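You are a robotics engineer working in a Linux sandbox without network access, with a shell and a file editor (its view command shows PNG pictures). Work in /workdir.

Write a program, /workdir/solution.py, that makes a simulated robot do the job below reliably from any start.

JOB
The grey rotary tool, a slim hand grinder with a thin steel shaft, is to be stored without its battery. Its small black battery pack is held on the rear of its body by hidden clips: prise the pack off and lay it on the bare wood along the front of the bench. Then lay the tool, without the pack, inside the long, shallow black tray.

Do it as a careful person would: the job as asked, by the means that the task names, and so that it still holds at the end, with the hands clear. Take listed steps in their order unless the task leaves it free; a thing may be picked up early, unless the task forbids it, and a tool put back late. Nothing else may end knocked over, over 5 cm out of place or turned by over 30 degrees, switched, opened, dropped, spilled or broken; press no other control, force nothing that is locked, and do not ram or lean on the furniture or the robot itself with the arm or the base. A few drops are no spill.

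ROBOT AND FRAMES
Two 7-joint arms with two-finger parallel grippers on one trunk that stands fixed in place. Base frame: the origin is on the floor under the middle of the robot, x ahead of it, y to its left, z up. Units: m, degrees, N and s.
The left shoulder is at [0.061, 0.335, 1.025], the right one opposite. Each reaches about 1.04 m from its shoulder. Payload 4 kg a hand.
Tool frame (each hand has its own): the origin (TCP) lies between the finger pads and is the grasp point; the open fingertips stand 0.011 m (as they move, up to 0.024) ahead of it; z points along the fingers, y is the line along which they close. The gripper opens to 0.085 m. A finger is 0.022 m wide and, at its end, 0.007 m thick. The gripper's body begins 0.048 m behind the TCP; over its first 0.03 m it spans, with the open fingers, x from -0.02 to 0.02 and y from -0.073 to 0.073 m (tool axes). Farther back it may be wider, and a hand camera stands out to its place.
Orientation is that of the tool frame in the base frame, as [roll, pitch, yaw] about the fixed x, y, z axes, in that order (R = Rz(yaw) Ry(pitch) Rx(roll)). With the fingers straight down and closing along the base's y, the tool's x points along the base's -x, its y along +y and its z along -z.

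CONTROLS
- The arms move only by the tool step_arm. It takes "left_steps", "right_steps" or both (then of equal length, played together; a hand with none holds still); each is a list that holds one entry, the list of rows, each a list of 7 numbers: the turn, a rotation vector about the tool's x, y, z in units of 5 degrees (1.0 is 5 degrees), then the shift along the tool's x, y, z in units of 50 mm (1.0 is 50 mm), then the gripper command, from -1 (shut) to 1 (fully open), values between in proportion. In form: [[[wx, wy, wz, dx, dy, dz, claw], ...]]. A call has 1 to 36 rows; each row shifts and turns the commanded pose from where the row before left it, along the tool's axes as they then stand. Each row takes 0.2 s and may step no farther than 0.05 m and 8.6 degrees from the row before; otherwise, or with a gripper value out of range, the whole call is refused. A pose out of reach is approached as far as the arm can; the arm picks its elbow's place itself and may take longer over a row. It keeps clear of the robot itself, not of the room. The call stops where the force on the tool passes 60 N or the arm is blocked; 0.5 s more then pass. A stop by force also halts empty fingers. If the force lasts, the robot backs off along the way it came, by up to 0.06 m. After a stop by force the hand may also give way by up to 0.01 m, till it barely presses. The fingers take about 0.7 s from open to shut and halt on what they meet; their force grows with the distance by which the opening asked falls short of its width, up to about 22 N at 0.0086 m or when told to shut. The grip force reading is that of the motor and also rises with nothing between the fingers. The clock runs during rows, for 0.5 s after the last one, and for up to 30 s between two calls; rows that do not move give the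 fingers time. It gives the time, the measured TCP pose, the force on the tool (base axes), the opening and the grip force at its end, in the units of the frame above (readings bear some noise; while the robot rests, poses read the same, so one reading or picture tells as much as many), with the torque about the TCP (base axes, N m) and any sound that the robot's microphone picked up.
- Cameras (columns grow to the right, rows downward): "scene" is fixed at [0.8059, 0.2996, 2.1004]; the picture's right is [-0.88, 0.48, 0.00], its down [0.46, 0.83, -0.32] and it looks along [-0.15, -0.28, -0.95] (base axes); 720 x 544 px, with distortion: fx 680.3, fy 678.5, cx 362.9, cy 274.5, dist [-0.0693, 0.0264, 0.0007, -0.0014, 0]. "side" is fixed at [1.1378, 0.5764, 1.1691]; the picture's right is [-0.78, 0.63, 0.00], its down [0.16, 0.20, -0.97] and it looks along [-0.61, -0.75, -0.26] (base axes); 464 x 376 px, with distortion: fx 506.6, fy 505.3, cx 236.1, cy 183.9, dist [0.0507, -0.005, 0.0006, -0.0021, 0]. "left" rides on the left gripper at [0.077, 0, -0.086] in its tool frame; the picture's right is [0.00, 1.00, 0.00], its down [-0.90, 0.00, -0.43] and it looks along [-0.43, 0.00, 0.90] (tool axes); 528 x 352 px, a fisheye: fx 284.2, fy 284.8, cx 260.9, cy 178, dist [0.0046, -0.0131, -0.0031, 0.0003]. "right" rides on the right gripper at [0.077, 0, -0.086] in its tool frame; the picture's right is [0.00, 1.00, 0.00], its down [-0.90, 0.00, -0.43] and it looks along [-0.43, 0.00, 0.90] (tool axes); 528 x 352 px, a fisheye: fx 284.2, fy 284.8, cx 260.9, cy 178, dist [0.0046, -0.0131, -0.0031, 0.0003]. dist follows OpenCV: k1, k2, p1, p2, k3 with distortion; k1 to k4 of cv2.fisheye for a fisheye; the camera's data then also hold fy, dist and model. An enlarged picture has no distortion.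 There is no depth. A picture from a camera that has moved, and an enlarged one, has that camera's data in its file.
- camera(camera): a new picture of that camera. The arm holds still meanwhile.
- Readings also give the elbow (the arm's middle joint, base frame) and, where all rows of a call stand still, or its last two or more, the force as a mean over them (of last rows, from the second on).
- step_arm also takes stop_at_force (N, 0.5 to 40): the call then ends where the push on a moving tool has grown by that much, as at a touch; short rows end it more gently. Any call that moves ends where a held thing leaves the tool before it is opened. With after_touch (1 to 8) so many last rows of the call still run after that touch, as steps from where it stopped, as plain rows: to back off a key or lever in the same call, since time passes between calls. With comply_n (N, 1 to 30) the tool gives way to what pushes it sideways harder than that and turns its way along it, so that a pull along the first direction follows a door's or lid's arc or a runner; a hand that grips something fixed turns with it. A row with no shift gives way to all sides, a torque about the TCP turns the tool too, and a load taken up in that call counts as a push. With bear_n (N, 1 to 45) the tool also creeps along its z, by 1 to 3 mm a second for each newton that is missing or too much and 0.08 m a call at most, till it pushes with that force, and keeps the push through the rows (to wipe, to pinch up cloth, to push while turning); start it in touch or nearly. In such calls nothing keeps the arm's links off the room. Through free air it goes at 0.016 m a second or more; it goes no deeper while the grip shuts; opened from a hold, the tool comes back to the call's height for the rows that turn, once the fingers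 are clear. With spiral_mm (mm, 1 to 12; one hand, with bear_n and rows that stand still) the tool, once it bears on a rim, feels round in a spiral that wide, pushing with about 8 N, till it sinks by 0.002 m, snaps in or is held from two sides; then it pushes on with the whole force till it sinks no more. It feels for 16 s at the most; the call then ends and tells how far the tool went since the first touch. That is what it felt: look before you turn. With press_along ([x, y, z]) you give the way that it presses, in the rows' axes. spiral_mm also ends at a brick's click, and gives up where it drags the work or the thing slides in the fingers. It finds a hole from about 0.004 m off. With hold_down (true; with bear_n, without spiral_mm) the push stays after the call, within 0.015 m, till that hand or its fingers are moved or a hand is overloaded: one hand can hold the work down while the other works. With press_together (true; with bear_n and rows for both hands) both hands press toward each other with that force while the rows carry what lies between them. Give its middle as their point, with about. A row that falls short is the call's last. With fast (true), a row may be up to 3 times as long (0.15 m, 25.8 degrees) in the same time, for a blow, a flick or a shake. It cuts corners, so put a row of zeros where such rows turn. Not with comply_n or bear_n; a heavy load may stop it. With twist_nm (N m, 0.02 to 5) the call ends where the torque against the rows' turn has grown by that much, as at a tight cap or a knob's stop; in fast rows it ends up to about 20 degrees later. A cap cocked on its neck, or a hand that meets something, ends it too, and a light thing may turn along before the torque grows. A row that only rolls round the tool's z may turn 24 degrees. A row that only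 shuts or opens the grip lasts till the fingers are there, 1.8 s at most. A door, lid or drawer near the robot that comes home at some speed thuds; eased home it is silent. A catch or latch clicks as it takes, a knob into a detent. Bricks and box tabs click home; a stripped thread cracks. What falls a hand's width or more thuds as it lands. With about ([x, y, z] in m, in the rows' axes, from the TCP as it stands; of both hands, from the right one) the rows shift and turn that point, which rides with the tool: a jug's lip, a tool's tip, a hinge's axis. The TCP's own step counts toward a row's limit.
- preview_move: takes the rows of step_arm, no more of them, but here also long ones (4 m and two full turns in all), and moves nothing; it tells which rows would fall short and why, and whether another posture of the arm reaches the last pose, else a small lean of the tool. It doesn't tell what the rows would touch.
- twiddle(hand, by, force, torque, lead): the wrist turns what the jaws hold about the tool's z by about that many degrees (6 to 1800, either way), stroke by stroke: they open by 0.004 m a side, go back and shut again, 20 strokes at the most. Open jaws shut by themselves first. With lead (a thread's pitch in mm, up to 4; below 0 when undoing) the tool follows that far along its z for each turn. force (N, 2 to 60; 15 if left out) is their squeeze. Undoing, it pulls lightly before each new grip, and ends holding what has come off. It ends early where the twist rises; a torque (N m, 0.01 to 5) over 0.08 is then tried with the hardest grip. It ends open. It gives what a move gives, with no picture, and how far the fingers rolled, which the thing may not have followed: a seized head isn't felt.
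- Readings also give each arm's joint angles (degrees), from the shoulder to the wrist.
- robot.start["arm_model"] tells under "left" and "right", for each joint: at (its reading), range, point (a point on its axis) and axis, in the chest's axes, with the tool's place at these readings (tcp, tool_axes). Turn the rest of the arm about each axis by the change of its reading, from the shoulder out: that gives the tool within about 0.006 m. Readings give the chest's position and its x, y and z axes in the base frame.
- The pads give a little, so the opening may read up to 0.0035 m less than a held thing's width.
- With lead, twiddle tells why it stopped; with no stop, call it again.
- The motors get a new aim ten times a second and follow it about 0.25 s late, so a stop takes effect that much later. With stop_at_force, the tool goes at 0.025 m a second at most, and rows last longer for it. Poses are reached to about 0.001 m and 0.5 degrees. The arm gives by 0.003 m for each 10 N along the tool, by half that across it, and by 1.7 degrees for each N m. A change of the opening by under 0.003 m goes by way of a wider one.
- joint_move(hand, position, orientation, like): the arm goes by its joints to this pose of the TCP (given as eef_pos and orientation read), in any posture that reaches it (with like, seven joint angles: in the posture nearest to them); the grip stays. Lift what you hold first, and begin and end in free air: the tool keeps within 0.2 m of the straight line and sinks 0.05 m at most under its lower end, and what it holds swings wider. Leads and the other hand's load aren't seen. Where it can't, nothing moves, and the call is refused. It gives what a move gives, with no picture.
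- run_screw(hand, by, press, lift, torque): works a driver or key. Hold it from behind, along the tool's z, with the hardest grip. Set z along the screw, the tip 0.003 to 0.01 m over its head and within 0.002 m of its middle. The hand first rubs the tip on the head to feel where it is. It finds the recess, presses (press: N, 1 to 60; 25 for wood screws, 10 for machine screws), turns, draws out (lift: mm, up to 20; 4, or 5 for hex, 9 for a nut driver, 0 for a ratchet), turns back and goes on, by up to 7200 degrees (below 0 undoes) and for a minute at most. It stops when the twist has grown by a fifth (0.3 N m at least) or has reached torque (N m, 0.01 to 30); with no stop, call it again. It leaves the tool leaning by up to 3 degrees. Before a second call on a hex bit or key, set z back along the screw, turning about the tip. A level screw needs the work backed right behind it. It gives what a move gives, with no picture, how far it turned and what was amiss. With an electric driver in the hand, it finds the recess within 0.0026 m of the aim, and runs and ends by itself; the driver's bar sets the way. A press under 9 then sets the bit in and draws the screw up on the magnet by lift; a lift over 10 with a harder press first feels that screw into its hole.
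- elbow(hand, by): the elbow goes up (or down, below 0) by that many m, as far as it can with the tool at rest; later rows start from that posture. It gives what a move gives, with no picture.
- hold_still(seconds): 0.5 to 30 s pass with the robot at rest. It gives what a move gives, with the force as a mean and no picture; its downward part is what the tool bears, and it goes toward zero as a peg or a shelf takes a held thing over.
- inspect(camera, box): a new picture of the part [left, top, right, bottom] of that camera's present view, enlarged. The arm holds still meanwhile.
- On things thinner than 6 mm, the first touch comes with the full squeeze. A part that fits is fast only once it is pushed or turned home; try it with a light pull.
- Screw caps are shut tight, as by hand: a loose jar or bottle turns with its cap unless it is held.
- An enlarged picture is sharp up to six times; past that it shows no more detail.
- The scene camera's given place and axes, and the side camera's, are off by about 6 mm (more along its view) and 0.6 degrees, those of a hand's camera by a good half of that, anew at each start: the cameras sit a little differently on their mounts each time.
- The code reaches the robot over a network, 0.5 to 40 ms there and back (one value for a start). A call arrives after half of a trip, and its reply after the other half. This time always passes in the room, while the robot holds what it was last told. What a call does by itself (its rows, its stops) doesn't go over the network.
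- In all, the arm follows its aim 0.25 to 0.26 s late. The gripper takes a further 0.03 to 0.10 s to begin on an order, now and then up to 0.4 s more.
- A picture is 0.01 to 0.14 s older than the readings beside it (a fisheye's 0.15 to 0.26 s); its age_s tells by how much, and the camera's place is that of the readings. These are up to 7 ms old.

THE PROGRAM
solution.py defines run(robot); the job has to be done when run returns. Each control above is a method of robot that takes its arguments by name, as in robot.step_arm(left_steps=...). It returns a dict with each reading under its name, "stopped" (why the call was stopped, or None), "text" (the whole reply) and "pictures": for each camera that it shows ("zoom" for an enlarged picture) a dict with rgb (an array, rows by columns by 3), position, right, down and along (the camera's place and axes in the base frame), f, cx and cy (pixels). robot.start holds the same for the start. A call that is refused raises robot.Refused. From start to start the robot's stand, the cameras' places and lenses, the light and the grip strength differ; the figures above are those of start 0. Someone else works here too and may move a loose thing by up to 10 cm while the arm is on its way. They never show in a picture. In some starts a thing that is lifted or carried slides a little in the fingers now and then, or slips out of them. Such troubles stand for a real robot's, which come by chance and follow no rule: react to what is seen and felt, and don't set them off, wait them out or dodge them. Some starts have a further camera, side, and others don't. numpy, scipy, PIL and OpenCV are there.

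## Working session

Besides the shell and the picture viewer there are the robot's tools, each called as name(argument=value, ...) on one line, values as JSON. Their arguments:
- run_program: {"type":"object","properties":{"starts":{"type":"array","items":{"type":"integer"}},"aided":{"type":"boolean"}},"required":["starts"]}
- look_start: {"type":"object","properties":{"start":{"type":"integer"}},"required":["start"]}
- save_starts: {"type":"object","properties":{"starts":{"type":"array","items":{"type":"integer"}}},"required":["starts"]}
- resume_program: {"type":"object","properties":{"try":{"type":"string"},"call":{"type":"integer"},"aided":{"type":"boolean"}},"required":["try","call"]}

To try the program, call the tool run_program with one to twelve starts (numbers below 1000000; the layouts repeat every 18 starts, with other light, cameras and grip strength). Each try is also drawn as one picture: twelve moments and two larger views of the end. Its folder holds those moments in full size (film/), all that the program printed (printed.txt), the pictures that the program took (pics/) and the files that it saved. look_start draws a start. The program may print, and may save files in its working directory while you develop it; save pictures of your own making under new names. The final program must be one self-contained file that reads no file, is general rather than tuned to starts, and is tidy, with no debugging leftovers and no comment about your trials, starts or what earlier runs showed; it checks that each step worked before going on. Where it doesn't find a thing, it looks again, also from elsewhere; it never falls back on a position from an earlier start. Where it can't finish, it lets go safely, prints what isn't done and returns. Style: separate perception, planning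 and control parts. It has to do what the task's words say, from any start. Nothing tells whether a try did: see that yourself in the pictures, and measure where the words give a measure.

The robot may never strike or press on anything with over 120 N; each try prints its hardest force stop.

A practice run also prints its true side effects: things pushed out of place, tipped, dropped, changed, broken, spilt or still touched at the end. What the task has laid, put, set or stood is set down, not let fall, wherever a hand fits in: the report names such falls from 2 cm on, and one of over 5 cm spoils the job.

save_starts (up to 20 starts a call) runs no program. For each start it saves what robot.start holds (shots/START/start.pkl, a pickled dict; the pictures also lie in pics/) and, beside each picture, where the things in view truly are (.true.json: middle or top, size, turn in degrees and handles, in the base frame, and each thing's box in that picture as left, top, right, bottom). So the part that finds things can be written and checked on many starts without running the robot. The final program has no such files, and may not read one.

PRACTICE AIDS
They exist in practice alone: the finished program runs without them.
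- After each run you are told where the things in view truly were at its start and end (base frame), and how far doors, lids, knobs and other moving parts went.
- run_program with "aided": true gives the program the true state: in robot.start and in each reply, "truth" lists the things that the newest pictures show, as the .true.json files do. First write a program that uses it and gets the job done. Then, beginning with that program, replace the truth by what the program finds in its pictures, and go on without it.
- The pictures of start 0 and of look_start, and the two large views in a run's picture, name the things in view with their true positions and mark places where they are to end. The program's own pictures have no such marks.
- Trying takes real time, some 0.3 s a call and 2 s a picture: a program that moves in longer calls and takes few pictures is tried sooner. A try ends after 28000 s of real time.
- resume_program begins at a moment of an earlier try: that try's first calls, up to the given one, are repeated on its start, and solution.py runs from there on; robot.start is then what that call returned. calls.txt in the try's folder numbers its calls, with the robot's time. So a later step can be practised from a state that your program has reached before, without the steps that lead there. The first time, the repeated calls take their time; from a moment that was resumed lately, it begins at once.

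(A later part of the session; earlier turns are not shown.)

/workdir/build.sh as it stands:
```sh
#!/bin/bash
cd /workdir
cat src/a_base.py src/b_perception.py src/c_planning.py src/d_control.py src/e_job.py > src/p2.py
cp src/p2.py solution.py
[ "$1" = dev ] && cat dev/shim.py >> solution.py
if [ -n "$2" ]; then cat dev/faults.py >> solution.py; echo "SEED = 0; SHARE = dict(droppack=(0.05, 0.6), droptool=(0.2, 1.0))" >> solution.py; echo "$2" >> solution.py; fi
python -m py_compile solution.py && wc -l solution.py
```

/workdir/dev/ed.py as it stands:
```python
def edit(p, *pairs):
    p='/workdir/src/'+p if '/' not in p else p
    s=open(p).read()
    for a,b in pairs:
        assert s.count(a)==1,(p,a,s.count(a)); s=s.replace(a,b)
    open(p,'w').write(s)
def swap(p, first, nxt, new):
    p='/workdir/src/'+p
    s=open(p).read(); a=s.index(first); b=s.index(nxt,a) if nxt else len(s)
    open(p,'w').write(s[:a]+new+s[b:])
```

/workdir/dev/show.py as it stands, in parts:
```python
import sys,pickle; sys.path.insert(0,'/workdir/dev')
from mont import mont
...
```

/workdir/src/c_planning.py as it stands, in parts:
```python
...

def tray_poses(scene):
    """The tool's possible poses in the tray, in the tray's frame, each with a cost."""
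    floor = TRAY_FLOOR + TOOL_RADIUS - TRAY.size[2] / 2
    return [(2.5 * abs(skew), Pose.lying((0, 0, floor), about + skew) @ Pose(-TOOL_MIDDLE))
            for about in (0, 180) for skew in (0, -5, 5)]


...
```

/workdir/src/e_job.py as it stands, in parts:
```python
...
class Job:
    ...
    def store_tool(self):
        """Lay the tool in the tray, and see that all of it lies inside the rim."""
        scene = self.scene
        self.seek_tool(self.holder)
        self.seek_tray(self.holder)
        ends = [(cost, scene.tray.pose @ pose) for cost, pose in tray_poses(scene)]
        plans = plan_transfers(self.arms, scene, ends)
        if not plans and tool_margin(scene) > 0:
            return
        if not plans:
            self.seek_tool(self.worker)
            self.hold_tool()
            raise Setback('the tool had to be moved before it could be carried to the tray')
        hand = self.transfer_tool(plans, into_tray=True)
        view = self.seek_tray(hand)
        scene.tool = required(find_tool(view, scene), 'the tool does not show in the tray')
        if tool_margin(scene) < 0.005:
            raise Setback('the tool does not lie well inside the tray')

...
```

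run_program(starts=[20,21,22,23,24,25])

```text
start 20: the program ran to its end; ended at 129 s after 79 calls; force stops 0; side effects: none; picture: runs/017_start20/film.png
truly, at the start (base frame, m): rotary tool middle [0.686, -0.15, 0.877], turned 180.0 degrees; bench front strip top [0.755, 0.45, 0.86], turned -90.0 degrees; black tool tray top [0.75, 0.15, 0.863], turned -90.0 degrees; rotary tool battery pack middle [0.642, -0.15, 0.901], turned 180.0 degrees; rotary tool switch middle [0.713, -0.15, 0.897], slid to 0.0 (shut 0.0, open 0.012); black tool tray middle [0.75, 0.15, 0.869], turned -90.0 degrees
truly, at the end (base frame, m): rotary tool middle [0.75, 0.197, 0.881], turned 90.0 degrees; bench front strip top [0.755, 0.45, 0.86], turned -90.0 degrees; black tool tray top [0.75, 0.15, 0.863], turned -90.0 degrees; rotary tool battery pack middle [0.731, -0.37, 0.867], turned 155.0 degrees
truly, parts that move: rotary tool switch slides from 0 (shut) to 12 (open) mm: 0 at the start, 0 to 0 on the way, 0 at the end; rotary tool spindle turns from 0 (shut) to 360 (open) degrees: 0 at the start, 0 to 0 on the way, -0 at the end; top tool chest drawer slides from 0 (shut) to 375 (open) mm: 0 at the start, 0 to 0 on the way, 0 at the end; spare pot's shaft turns from 0 (shut) to 300 (open) degrees: 0 at the start, 0 to 0 on the way, 0 at the end; soldering station switch turns from -20 (shut) to 20 (open) degrees: -20 at the start, -20 to -20 on the way, -20 at the end; heat dial turns from 0 (shut) to 180 (open) degrees: 0 at the start, 0 to 0 on the way, 0 at the end; second tool chest drawer slides from 0 (shut) to 375 (open) mm: 0 at the start, 0 to 0 on the way, 0 at the end; third tool chest drawer slides from 0 (shut) to 375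 (open) mm: 0 at the start, 0 to 0 on the way, 0 at the end
Done: the pack lies on the wood and the tool in the tray.
time 128.8

start 21: the program ran to its end; ended at 138 s after 82 calls; force stops 0; side effects: none; picture: runs/017_start21/film.png
truly, at the start (base frame, m): rotary tool middle [0.736, -0.2, 0.877], turned 180.0 degrees; bench front strip top [0.805, 0.4, 0.86], turned -90.0 degrees; black tool tray top [0.8, 0.1, 0.863], turned -90.0 degrees; rotary tool battery pack middle [0.692, -0.2, 0.901], turned 180.0 degrees; black tool tray middle [0.8, 0.1, 0.869], turned -90.0 degrees; rotary tool switch middle [0.763, -0.2, 0.897], slid to 0.0 (shut 0.0, open 0.012)
truly, at the end (base frame, m): rotary tool middle [0.803, 0.052, 0.881], turned -90.0 degrees; bench front strip top [0.805, 0.4, 0.86], turned -90.0 degrees; black tool tray top [0.8, 0.1, 0.863], turned -90.0 degrees
truly, parts that move: rotary tool switch slides from 0 (shut) to 12 (open) mm: 0 at the start, 0 to 0 on the way, 0 at the end; rotary tool spindle turns from 0 (shut) to 360 (open) degrees: 0 at the start, 0 to 0 on the way, -0 at the end; top tool chest drawer slides from 0 (shut) to 375 (open) mm: 0 at the start, 0 to 0 on the way, 0 at the end; heat dial turns from 0 (shut) to 180 (open) degrees: 0 at the start, 0 to 0 on the way, 0 at the end; spare pot's shaft turns from 0 (shut) to 300 (open) degrees: 0 at the start, 0 to 0 on the way, 0 at the end; soldering station switch turns from -20 (shut) to 20 (open) degrees: -20 at the start, -20 to -20 on the way, -20 at the end; second tool chest drawer slides from 0 (shut) to 375 (open) mm: 0 at the start, 0 to 0 on the way, 0 at the end; third tool chest drawer slides from 0 (shut) to 375 (open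) mm: 0 at the start, 0 to 0 on the way, 0 at the end
Setback: the tool has moved.
Done: the pack lies on the wood and the tool in the tray.
time 137.8

start 22: the program ran to its end; ended at 169 s after 109 calls; force stops 0; side effects: none; picture: runs/017_start22/film.png
truly, at the start (base frame, m): rotary tool middle [0.736, -0.15, 0.877], turned 180.0 degrees; bench front strip top [0.805, 0.45, 0.86], turned -90.0 degrees; black tool tray top [0.8, 0.15, 0.863], turned -90.0 degrees; rotary tool battery pack middle [0.692, -0.15, 0.901], turned 180.0 degrees; rotary tool switch middle [0.763, -0.15, 0.897], slid to 0.0 (shut 0.0, open 0.012); black tool tray middle [0.8, 0.15, 0.869], turned -90.0 degrees
truly, at the end (base frame, m): rotary tool middle [0.801, 0.196, 0.881], turned 90.0 degrees; bench front strip top [0.805, 0.45, 0.86], turned -90.0 degrees; black tool tray top [0.8, 0.15, 0.863], turned -90.0 degrees
truly, parts that move: rotary tool switch slides from 0 (shut) to 12 (open) mm: 0 at the start, 0 to 0 on the way, 0 at the end; rotary tool spindle turns from 0 (shut) to 360 (open) degrees: 0 at the start, 0 to 0 on the way, -0 at the end; soldering station switch turns from -20 (shut) to 20 (open) degrees: -20 at the start, -20 to -20 on the way, -20 at the end; top tool chest drawer slides from 0 (shut) to 375 (open) mm: 0 at the start, 0 to 0 on the way, 0 at the end; heat dial turns from 0 (shut) to 180 (open) degrees: 0 at the start, 0 to 0 on the way, 0 at the end; spare pot's shaft turns from 0 (shut) to 300 (open) degrees: 0 at the start, 0 to 0 on the way, 0 at the end; second tool chest drawer slides from 0 (shut) to 375 (open) mm: 0 at the start, 0 to 0 on the way, 0 at the end; glue pot switch turns from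 -20 (shut) to 20 (open) degrees: -20 at the start, -20 to -20 on the way, -20 at the end
Setback: what the right hand held has slipped out.
Setback: the pack lay too close to the tool to be picked up.
Done: the pack lies on the wood and the tool in the tray.
time 169.2

start 23: the program ran to its end; ended at 127 s after 80 calls; force stops 0; side effects: none; picture: runs/017_start23/film.png
truly, at the start (base frame, m): rotary tool middle [0.686, -0.15, 0.877], turned 180.0 degrees; bench front strip top [0.755, 0.45, 0.86], turned -90.0 degrees; black tool tray top [0.75, 0.15, 0.863], turned -90.0 degrees; rotary tool battery pack middle [0.642, -0.15, 0.901], turned 180.0 degrees
truly, at the end (base frame, m): rotary tool middle [0.751, 0.197, 0.881], turned 90.0 degrees; bench front strip top [0.755, 0.45, 0.86], turned -90.0 degrees; black tool tray top [0.75, 0.15, 0.863], turned -90.0 degrees; rotary tool battery pack middle [0.729, -0.369, 0.867], turned 154.0 degrees
truly, parts that move: rotary tool switch slides from 0 (shut) to 12 (open) mm: 0 at the start, 0 to 0 on the way, 0 at the end; rotary tool spindle turns from 0 (shut) to 360 (open) degrees: 0 at the start, 0 to 0 on the way, -0 at the end; spare pot's shaft turns from 0 (shut) to 300 (open) degrees: 0 at the start, 0 to 0 on the way, 0 at the end; top tool chest drawer slides from 0 (shut) to 375 (open) mm: 0 at the start, 0 to 0 on the way, 0 at the end; soldering station switch turns from -20 (shut) to 20 (open) degrees: -20 at the start, -20 to -20 on the way, -20 at the end; heat dial turns from 0 (shut) to 180 (open) degrees: 0 at the start, 0 to 0 on the way, 0 at the end; second tool chest drawer slides from 0 (shut) to 375 (open) mm: 0 at the start, 0 to 0 on the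 way, 0 at the end; third tool chest drawer slides from 0 (shut) to 375 (open) mm: 0 at the start, 0 to 0 on the way, 0 at the end
Done: the pack lies on the wood and the tool in the tray.
time 127.0

start 24: the program ran to its end; ended at 110 s after 66 calls; force stops 0; side effects: none; picture: runs/017_start24/film.png
truly, at the start (base frame, m): rotary tool middle [0.736, -0.2, 0.877], turned 180.0 degrees; bench front strip top [0.805, 0.4, 0.86], turned -90.0 degrees; black tool tray top [0.8, 0.1, 0.863], turned -90.0 degrees; rotary tool battery pack middle [0.692, -0.2, 0.901], turned 180.0 degrees; black tool tray middle [0.8, 0.1, 0.869], turned -90.0 degrees
truly, at the end (base frame, m): rotary tool middle [0.801, 0.144, 0.881], turned 89.0 degrees; bench front strip top [0.805, 0.4, 0.86], turned -90.0 degrees; black tool tray top [0.8, 0.1, 0.863], turned -90.0 degrees
truly, parts that move: rotary tool switch slides from 0 (shut) to 12 (open) mm: 0 at the start, 0 to 0 on the way, 0 at the end; rotary tool spindle turns from 0 (shut) to 360 (open) degrees: 0 at the start, 0 to 0 on the way, -0 at the end; top tool chest drawer slides from 0 (shut) to 375 (open) mm: 0 at the start, 0 to 0 on the way, 0 at the end; spare pot's shaft turns from 0 (shut) to 300 (open) degrees: 0 at the start, 0 to 0 on the way, 0 at the end; soldering station switch turns from -20 (shut) to 20 (open) degrees: -20 at the start, -20 to -20 on the way, -20 at the end; heat dial turns from 0 (shut) to 180 (open) degrees: 0 at the start, 0 to 0 on the way, 0 at the end; second tool chest drawer slides from 0 (shut) to 375 (open) mm: 0 at the start, 0 to 0 on the way, 0 at the end; third tool chest drawer slides from 0 (shut) to 375 (open) mm: 0 at the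 start, 0 to 0 on the way, 0 at the end
Done: the pack lies on the wood and the tool in the tray.
time 109.8

start 25: the program ran to its end; ended at 117 s after 70 calls; force stops 0; side effects: none; picture: runs/017_start25/film.png
truly, at the start (base frame, m): rotary tool middle [0.736, -0.15, 0.877], turned 180.0 degrees; bench front strip top [0.805, 0.45, 0.86], turned -90.0 degrees; black tool tray top [0.8, 0.15, 0.863], turned -90.0 degrees; rotary tool battery pack middle [0.692, -0.15, 0.901], turned 180.0 degrees; rotary tool switch middle [0.763, -0.15, 0.897], slid to 0.0 (shut 0.0, open 0.012)
truly, at the end (base frame, m): rotary tool middle [0.8, 0.195, 0.881], turned 90.0 degrees; bench front strip top [0.805, 0.45, 0.86], turned -90.0 degrees; black tool tray top [0.8, 0.15, 0.863], turned -90.0 degrees
truly, parts that move: rotary tool switch slides from 0 (shut) to 12 (open) mm: 0 at the start, 0 to 0 on the way, 0 at the end; rotary tool spindle turns from 0 (shut) to 360 (open) degrees: 0 at the start, 0 to 0 on the way, -0 at the end; spare pot's shaft turns from 0 (shut) to 300 (open) degrees: 0 at the start, 0 to 0 on the way, 0 at the end; top tool chest drawer slides from 0 (shut) to 375 (open) mm: 0 at the start, 0 to 0 on the way, 0 at the end; soldering station switch turns from -20 (shut) to 20 (open) degrees: -20 at the start, -20 to -20 on the way, -20 at the end; heat dial turns from 0 (shut) to 180 (open) degrees: 0 at the start, 0 to 0 on the way, 0 at the end; second tool chest drawer slides from 0 (shut) to 375 (open) mm: 0 at the start, 0 to 0 on the way, 0 at the end; third tool chest drawer slides from 0 (shut) to 375 (open) mm: 0 at the start, 0 to 0 on the way, 0 at the end
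Done: the pack lies on the wood and the tool in the tray.
time 116.9
```

View /workdir/runs/017_start22/film.png

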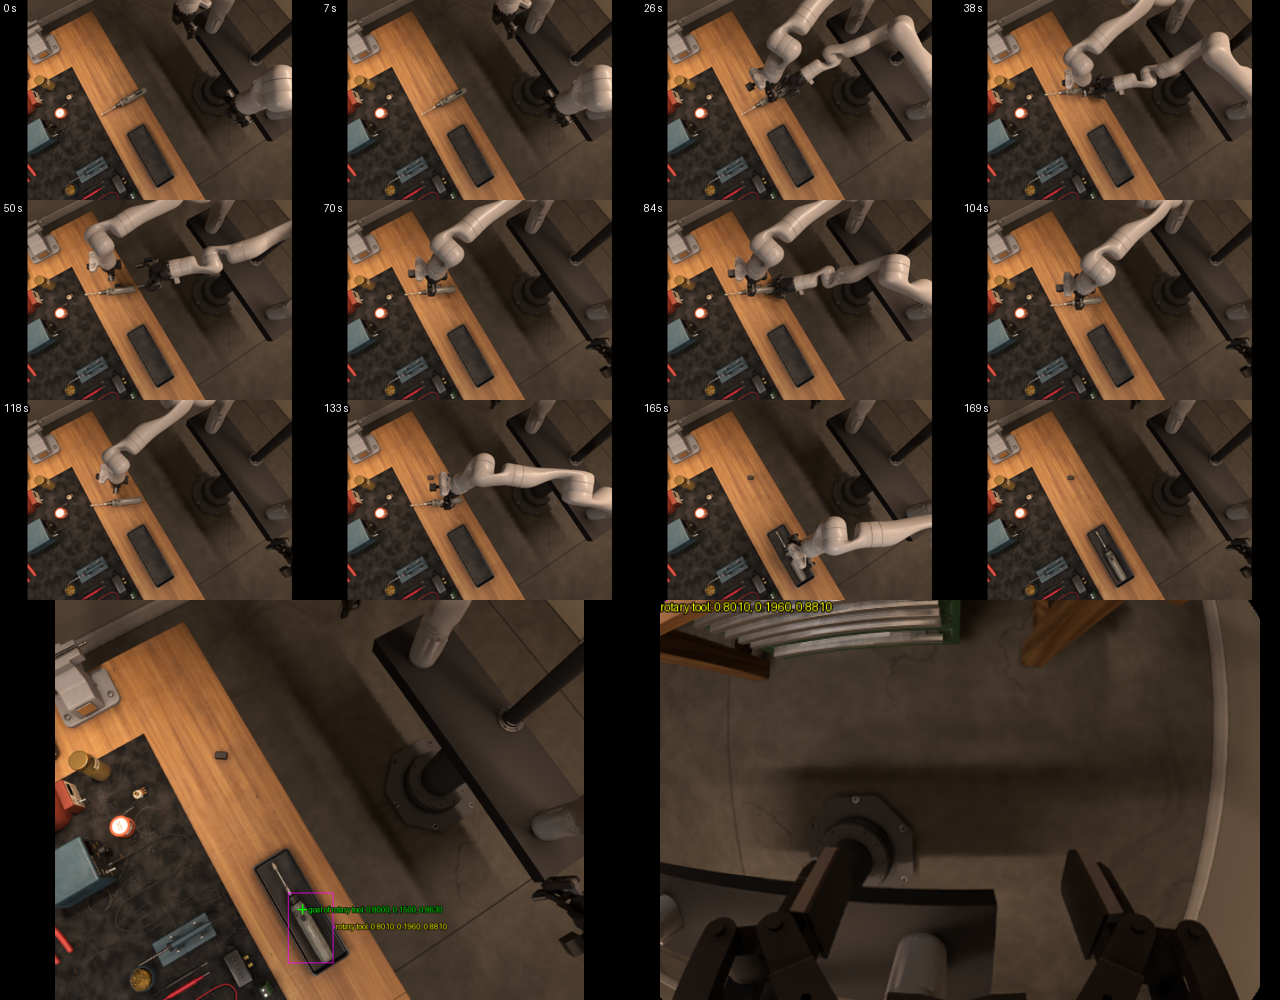

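```bash
cd /workdir && ls runs/017_start22 runs/017_start22/film; cut -c1-210 runs/017_start22/log.txt | grep -v "^  pic" | sed -n 20,125p
```

```text
runs/017_start22:
calls.txt
film
film.png
log.pkl
log.txt
pics
printed.txt
solution.py

runs/017_start22/film:
00_0s.png
01_7s.png
02_26s.png
03_38s.png
04_50s.png
05_70s.png
06_84s.png
07_104s.png
08_118s.png
09_133s.png
10_165s.png
11_169s.png
     find_seated_pack [ 0.7366 -0.1978  0.9005] h -29.3 rise 0.0 rate 0.55 size [32. 20. 14.] 0.1s
  34.3 prise_pack/take/move r [0.7359, -0.1967, 0.961] F [0.4, -0.9, 0.6] w 0.0405 j [9, 57, -13, 32, 14, 87, -41] 
  36.7 prise_pack/take/feel_toward r [0.7353, -0.1988, 0.9184] F [-0.7, 0.1, 0.2] w 0.0405 j [9, 57, -13, 40, 14, 80, -42] 
  38.2 take/shut_on/set_opening r [0.7354, -0.198, 0.9178] F [-0.46, 0.77, 0.04] w 0.0202 j [9, 57, -13, 39, 15, 80, -42] 
  39.1 prise_pack/prise/force_after r [0.7354, -0.198, 0.9178] F [-1.1, 1.57, -0.16] w 0.0202 j [9, 57, -13, 39, 15, 80, -42] 
  40.4 prise_pack/prise/force_after r [0.7353, -0.1981, 0.9193] F [-0.37, 0.55, -0.54] w 0.0202 j [9, 56, -12, 40, 15, 79, -42] ['heard: pop']
  42.6 prise_pack/lay_pack/move r [0.7583, -0.2912, 0.8916] F [0.6, -1.4, -0.4] w 0.0001 j [0, 60, -15, 38, 17, 78, -35] ['stopped in row 9 (right hand): the held thing left the tool; the commanded pose is now 
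Setback: what the right hand held has slipped out.
  44.1 carry_out/let_go/release r [0.7558, -0.288, 0.9471] F [0.5, -0.2, 0.6] w 0.0001 j [1, 58, -14, 31, 16, 87, -34] 
  45.1 carry_out/let_go/feel_toward l [0.7195, -0.1902, 0.8807] F [1.2, -0.4, 0.1] w 0.034 j [57, 62, 22, 82, 154, 28, -2] ["stopped in row 1 (left hand): the force on the tool changed by as much as was asked; 
  46.5 let_go/release/set_opening l [0.7195, -0.1903, 0.8808] F [-0.1, 0.03, 0.1] w 0.0486 j [57, 62, 22, 82, 154, 28, -2] 
  48.0 carry_out/let_go/release l [0.6595, -0.1618, 0.9047] F [-0.2, -0.4, 0.0] w 0.0486 j [60, 54, 20, 96, 154, 35, -2] 
  49.5 park/travel/untwist l [0.6594, -0.163, 1.0555] F [1.3, 0.4, 0.4] w 0.0851 j [67, 40, 31, 93, 148, 16, 6] 
  50.5 park/travel/untwist l [0.6604, -0.1619, 1.0534] F [-1.0, -0.2, 0.0] w 0.0851 j [66, 40, 31, 93, 149, 16, 6] 
  58.9 park/travel/untwist l [0.3898, 0.3954, 1.1252] F [0.1, -0.2, 0.8] w 0.0851 j [-13, -8, 1, 101, -4, 72, 16] 
  59.8 bring/park/travel l [0.3901, 0.3955, 1.124] F [0.5, 0.5, -0.5] w 0.0851 j [-14, -8, 1, 101, -4, 72, 15] 
  61.2 look_at/bring/travel r [0.7881, -0.2213, 1.0252] F [-0.6, -0.8, 0.1] w 0.0856 j [12, 49, -9, 42, 24, 71, -45] 
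     find_tool [ 0.7734 -0.2131  0.8765] h -24.8 rise 0.0 rate 0.70 1.1s
     find_seated_pack None 0.1s
  64.1 look_at/bring/travel r [0.7261, -0.2904, 1.0246] F [-0.8, 0.2, 0.3] w 0.0856 j [-7, 35, -20, 70, 19, 52, -17] 
     find_loose_pack [ 0.7696 -0.2458  0.8665] h -36.0 rise 0.0 rate 0.72 size [32. 20. 14.] 1.4s
  66.8 look_at/bring/travel r [0.7378, -0.2458, 1.0153] F [-0.4, 0.4, -0.4] w 0.0856 j [-1, 37, -19, 67, 21, 53, -21] 
     find_loose_pack [ 0.7689 -0.2446  0.8665] h 144.8 rise 0.0 rate 0.74 size [32. 20. 14.] 1.2s
     plan_pack_grasps (0, []) 0.1s
  69.6 look_at/bring/travel r [0.7882, -0.2201, 1.0245] F [-0.6, -0.9, 1.0] w 0.0856 j [13, 49, -7, 41, 23, 72, -45] 
     find_tool [ 0.7734 -0.2151  0.8765] h -24.9 rise 0.0 rate 0.71 0.9s
  76.7 hold_tool/reach_behind_tool/travel l [0.6582, -0.1632, 0.9028] F [0.2, 0.1, 0.3] w 0.0684 j [45, 53, -5, 96, -34, -43, -158] 
     find_tool [ 0.7731 -0.2145  0.8765] h -24.8 rise 0.0 rate 0.71 1.0s
  81.3 pick_up_pack/hold_tool/feel_toward l [0.7189, -0.19, 0.8816] F [-0.7, 0.1, -0.4] w 0.0684 j [43, 60, -4, 81, -34, -37, -155] 
     find_tool [ 0.7731 -0.2144  0.8765] h -24.8 rise 0.0 rate 0.66 1.3s
  84.2 hold_tool/shut_on/set_opening l [0.7187, -0.1905, 0.8817] F [0.05, -0.06, -0.03] w 0.0341 j [43, 60, -4, 81, -34, -37, -155] 
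  86.2 pick_up_pack/hold_tool/move l [0.7187, -0.1218, 0.8817] F [1.1, -1.1, 0.2] w 0.0341 j [32, 58, -13, 92, -24, -44, -156] 
  87.5 look_at/bring/travel r [0.7879, -0.1525, 1.0262] F [-1.4, 0.2, -0.1] w 0.0856 j [20, 54, -5, 30, 23, 79, -48] 
     find_tool [ 0.7735 -0.1464  0.8765] h -24.7 rise 0.0 rate 0.70 1.5s
Setback: the pack lay too close to the tool to be picked up.
  90.1 carry_out/let_go/feel_toward l [0.7187, -0.1217, 0.8816] F [0.5, -0.5, 1.1] w 0.0341 j [31, 58, -14, 92, -24, -44, -156] ["stopped in row 1 (left hand): the force on the tool changed by as much as was as
  91.4 let_go/release/set_opening l [0.7195, -0.1215, 0.8817] F [-0.11, 0.03, -0.08] w 0.0498 j [31, 58, -14, 92, -24, -44, -156] 
  93.0 carry_out/let_go/release l [0.66, -0.0931, 0.9057] F [0.4, 0.3, 0.3] w 0.0498 j [31, 51, -16, 106, -25, -51, -157] 
  94.6 park/travel/untwist l [0.6594, -0.0936, 1.0558] F [-0.6, 0.3, 0.0] w 0.0852 j [34, 33, -11, 102, -40, -31, -145] 
  95.6 park/travel/untwist l [0.6598, -0.0926, 1.0552] F [0.4, 0.1, 0.3] w 0.0852 j [34, 33, -11, 102, -39, -31, -145] 
 104.4 park/travel/untwist l [0.3901, 0.3951, 1.125] F [-0.4, 0.9, -0.1] w 0.0852 j [-15, -8, 0, 101, -4, 72, 16] 
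 105.3 bring/park/travel l [0.3902, 0.3954, 1.1247] F [0.5, -0.1, 0.3] w 0.0852 j [-15, -8, 0, 101, -4, 72, 15] 
     find_tool [ 0.7733 -0.1463  0.8765] h -24.8 rise 0.0 rate 0.73 1.3s
     find_seated_pack None 0.0s
 108.3 look_at/bring/travel r [0.736, -0.245, 1.0164] F [-0.4, 0.1, -0.6] w 0.0856 j [0, 36, -17, 68, 19, 52, -20] 
     find_loose_pack [ 0.7688 -0.2472  0.8665] h 144.7 rise 0.0 rate 0.81 size [32. 20. 14.] 1.1s
     plan_pack_grasps (40, [('right', np.float64(0.04), [0.0025, -0.0, 0.0212], [-0.21, 0.0, -0.98]), ('left', np.float64(0.04), [0.0077, -0.0, 0.021], [-0.64, 0.0, -0.77])]) 0.1s
 111.6 hover/bring/travel r [0.7661, -0.2439, 0.9419] F [0.6, 0.1, -0.3] w 0.0406 j [9, 57, -6, 35, 14, 80, -48] 
     find_loose_pack [ 0.7684 -0.2471  0.8665] h 144.5 rise 0.0 rate 0.76 size [32. 20. 14.] 1.4s
 114.0 pick_up_pack/take/move r [0.7669, -0.246, 0.942] F [1.3, 0.2, -0.3] w 0.0406 j [9, 57, -6, 35, 14, 80, -49] 
 116.9 pick_up_pack/take/feel_toward r [0.766, -0.2457, 0.8874] F [-0.3, 0.7, -0.6] w 0.0406 j [9, 58, -5, 43, 14, 72, -50] 
 118.4 take/shut_on/set_opening r [0.766, -0.2458, 0.8873] F [-0.1, -0.1, -0.11] w 0.02 j [9, 58, -6, 43, 14, 71, -50] 
 120.2 pick_up_pack/lay_pack/move r [0.7785, -0.3067, 0.8948] F [-0.8, 0.5, 0.9] w 0.02 j [3, 58, -6, 40, 13, 72, -44] 
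 121.3 lay_pack/set_down/feel_toward r [0.778, -0.3062, 0.8873] F [-0.2, -0.2, 0.6] w 0.02 j [3, 59, -6, 41, 13, 71, -44] ["stopped in row 1 (right hand): the force on the tool changed by as much as was asked; 
 122.7 lay_pack/release/set_opening r [0.778, -0.3062, 0.8874] F [0.22, -0.09, -0.19] w 0.0352 j [3, 59, -6, 41, 13, 71, -44] 
 124.2 pick_up_pack/lay_pack/release r [0.7725, -0.3024, 0.9423] F [0.2, 0.0, 0.7] w 0.0352 j [4, 56, -6, 36, 13, 78, -43] 
     find_loose_pack [ 0.7802 -0.3076  0.8665] h 145.5 rise 0.0 rate 0.79 size [32. 20. 14.] 1.4s
 128.7 bring/park/travel r [0.386, -0.3915, 1.1264] F [-0.6, -0.5, -0.2] w 0.0847 j [-23, -8, -8, 101, -5, 73, 17] 
 133.1 look_at/bring/travel l [0.7653, -0.1414, 1.0172] F [-0.1, 0.9, 0.7] w 0.0852 j [33, 59, -14, 27, 22, 60, -17] 
     camera_offset [ 0.00221671  0.00054302 -0.00174409] 0.1s
     find_tool [ 0.7717 -0.1448  0.8765] h -24.2 rise 0.0 rate 0.65 1.1s
 136.7 look_at/bring/travel l [0.7713, 0.1499, 1.0161] F [0.3, 0.6, -0.8] w 0.0852 j [12, 45, -12, 51, 18, 61, -24] 
     find_tray [0.7998 0.152  0.8685] h 89.9 rise 0.0 rate 0.66 0.6s
     plan_transfers (4, [('left', 0.066, [-0.0065, 0.0, 0.015], [0.71, 0.0, -0.71], [0.797, 0.201, 0.88], [-0.14, 0.0, 0.99], -90), ('left', 0.066, [-0.004, 0.0, 0.0164], [0.5, 0.0, -0.87], [0.797, 0.201, 0.88]
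 140.6 hover/bring/travel l [0.7677, -0.1429, 0.9472] F [0.3, 0.0, 0.3] w 0.0664 j [35, 54, -5, 55, 28, 29, -32] 
     find_tool [ 0.772  -0.1458  0.8765] h -24.1 rise 0.0 rate 0.66 1.4s
 143.1 transfer_tool/take/move l [0.7664, -0.1433, 0.9473] F [-0.1, 0.3, 0.8] w 0.0664 j [35, 54, -6, 56, 28, 29, -32] 
 146.0 transfer_tool/take/feel_toward l [0.767, -0.1427, 0.8912] F [-0.2, 1.1, 0.5] w 0.0664 j [36, 58, -2, 59, 29, 22, -35] 
 147.5 take/shut_on/set_opening l [0.7672, -0.1422, 0.8924] F [-0.31, -0.61, 0.6] w 0.0341 j [36, 57, -2, 60, 29, 21, -36] 
     find_tool [ 0.7714 -0.1441  0.8765] h -24.3 rise 0.0 rate 0.60 0.9s
 153.5 store_tool/transfer_tool/move l [0.7948, 0.2061, 0.9242] F [-0.5, 1.6, -2.5] w 0.0341 j [-16, 80, -77, 21, 29, 85, 89] 
     find_held_tool [0.7965 0.2003 0.9113] h -90.1 rise -2.2 rate 0.51 0.1s
     find_tray [0.8007 0.1518 0.8685] h 89.5 rise 0.0 rate 0.74 0.4s
 155.8 store_tool/transfer_tool/move l [0.7946, 0.2049, 0.9233] F [0.4, -0.2, -3.2] w 0.0341 j [-16, 80, -77, 22, 29, 84, 89] 
 157.7 transfer_tool/set_down/feel_toward l [0.7956, 0.2054, 0.9009] F [0.1, 0.3, -1.2] w 0.0341 j [-17, 81, -76, 24, 29, 82, 89] ["stopped in row 2 (left hand): the force on the tool changed by as much as was 
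 159.1 transfer_tool/release/set_opening l [0.7956, 0.2053, 0.9009] F [-0.1, 0.33, -0.12] w 0.0499 j [-17, 81, -76, 24, 29, 82, 89] 
 160.6 store_tool/transfer_tool/release l [0.7928, 0.2258, 0.9559] F [0.3, -0.1, -0.1] w 0.0499 j [-16, 78, -76, 16, 28, 90, 90] 
 164.5 look_at/bring/travel l [0.7666, 0.1519, 1.0164] F [0.9, 0.4, 0.8] w 0.0852 j [4, 47, -32, 53, 36, 64, -33] 
     find_tray [0.7999 0.1517 0.8685] h 90.0 rise 0.0 rate 0.69 0.5s
     find_tool [0.8001 0.2006 0.8795] h -90.1 rise 0.0 rate 0.72 1.0s
     tool_margin 0.011366510212005992 0.0s
 169.2 park_hands/park/travel l [0.3907, 0.3961, 1.1265] F [-0.4, -0.4, 0.1] w 0.0852 j [-51, -8, -30, 100, -10, 73, 23] 
     find_tray [0.8057 0.1498 0.8685] h 89.7 rise 0.0 rate 0.73 0.6s
     find_tool [0.8064 0.1997 0.8795] h -90.3 rise 0.0 rate 0.81 1.3s
     find_loose_pack [ 0.7832 -0.3058  0.8665] h 144.1 rise 0.0 rate 0.86 size [32. 20. 14.] 1.2s
     tool_margin 0.011092241964389599 0.0s
Done: the pack lies on the wood and the tool in the tray.
time 169.2
```

```bash
cd /workdir && python - <<'EOF'
import sys; sys.path.insert(0,'/workdir/dev')
from ed import edit
edit('c_planning.py',('def tray_poses(scene):','def tray_poses():'))
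edit('e_job.py',('tray_poses(scene)','tray_poses()'))
EOF
./build.sh && cat > dev/ends.py <<'EOF'
import sys, glob, re
from PIL import Image, ImageDraw
runs=sorted(sum([glob.glob('/workdir/runs/%s_start*'%p) for p in sys.argv[1:]],[]))
W,H=400,302; cols=4
im=Image.new('RGB',(W*cols,H*((len(runs)+cols-1)//cols)))
for i,r in enumerate(runs):
    f=sorted(glob.glob(r+'/film/*.png'))[-1]
    a=Image.open(f).convert('RGB'); a.thumbnail((W,H)); ImageDraw.Draw(a).text((4,4),r.split('/')[-1],fill=(255,255,0))
    im.paste(a,(W*(i%cols),H*(i//cols)))
im.save('/workdir/dev/ends.png')
EOF
```

```text
1489 solution.py
```

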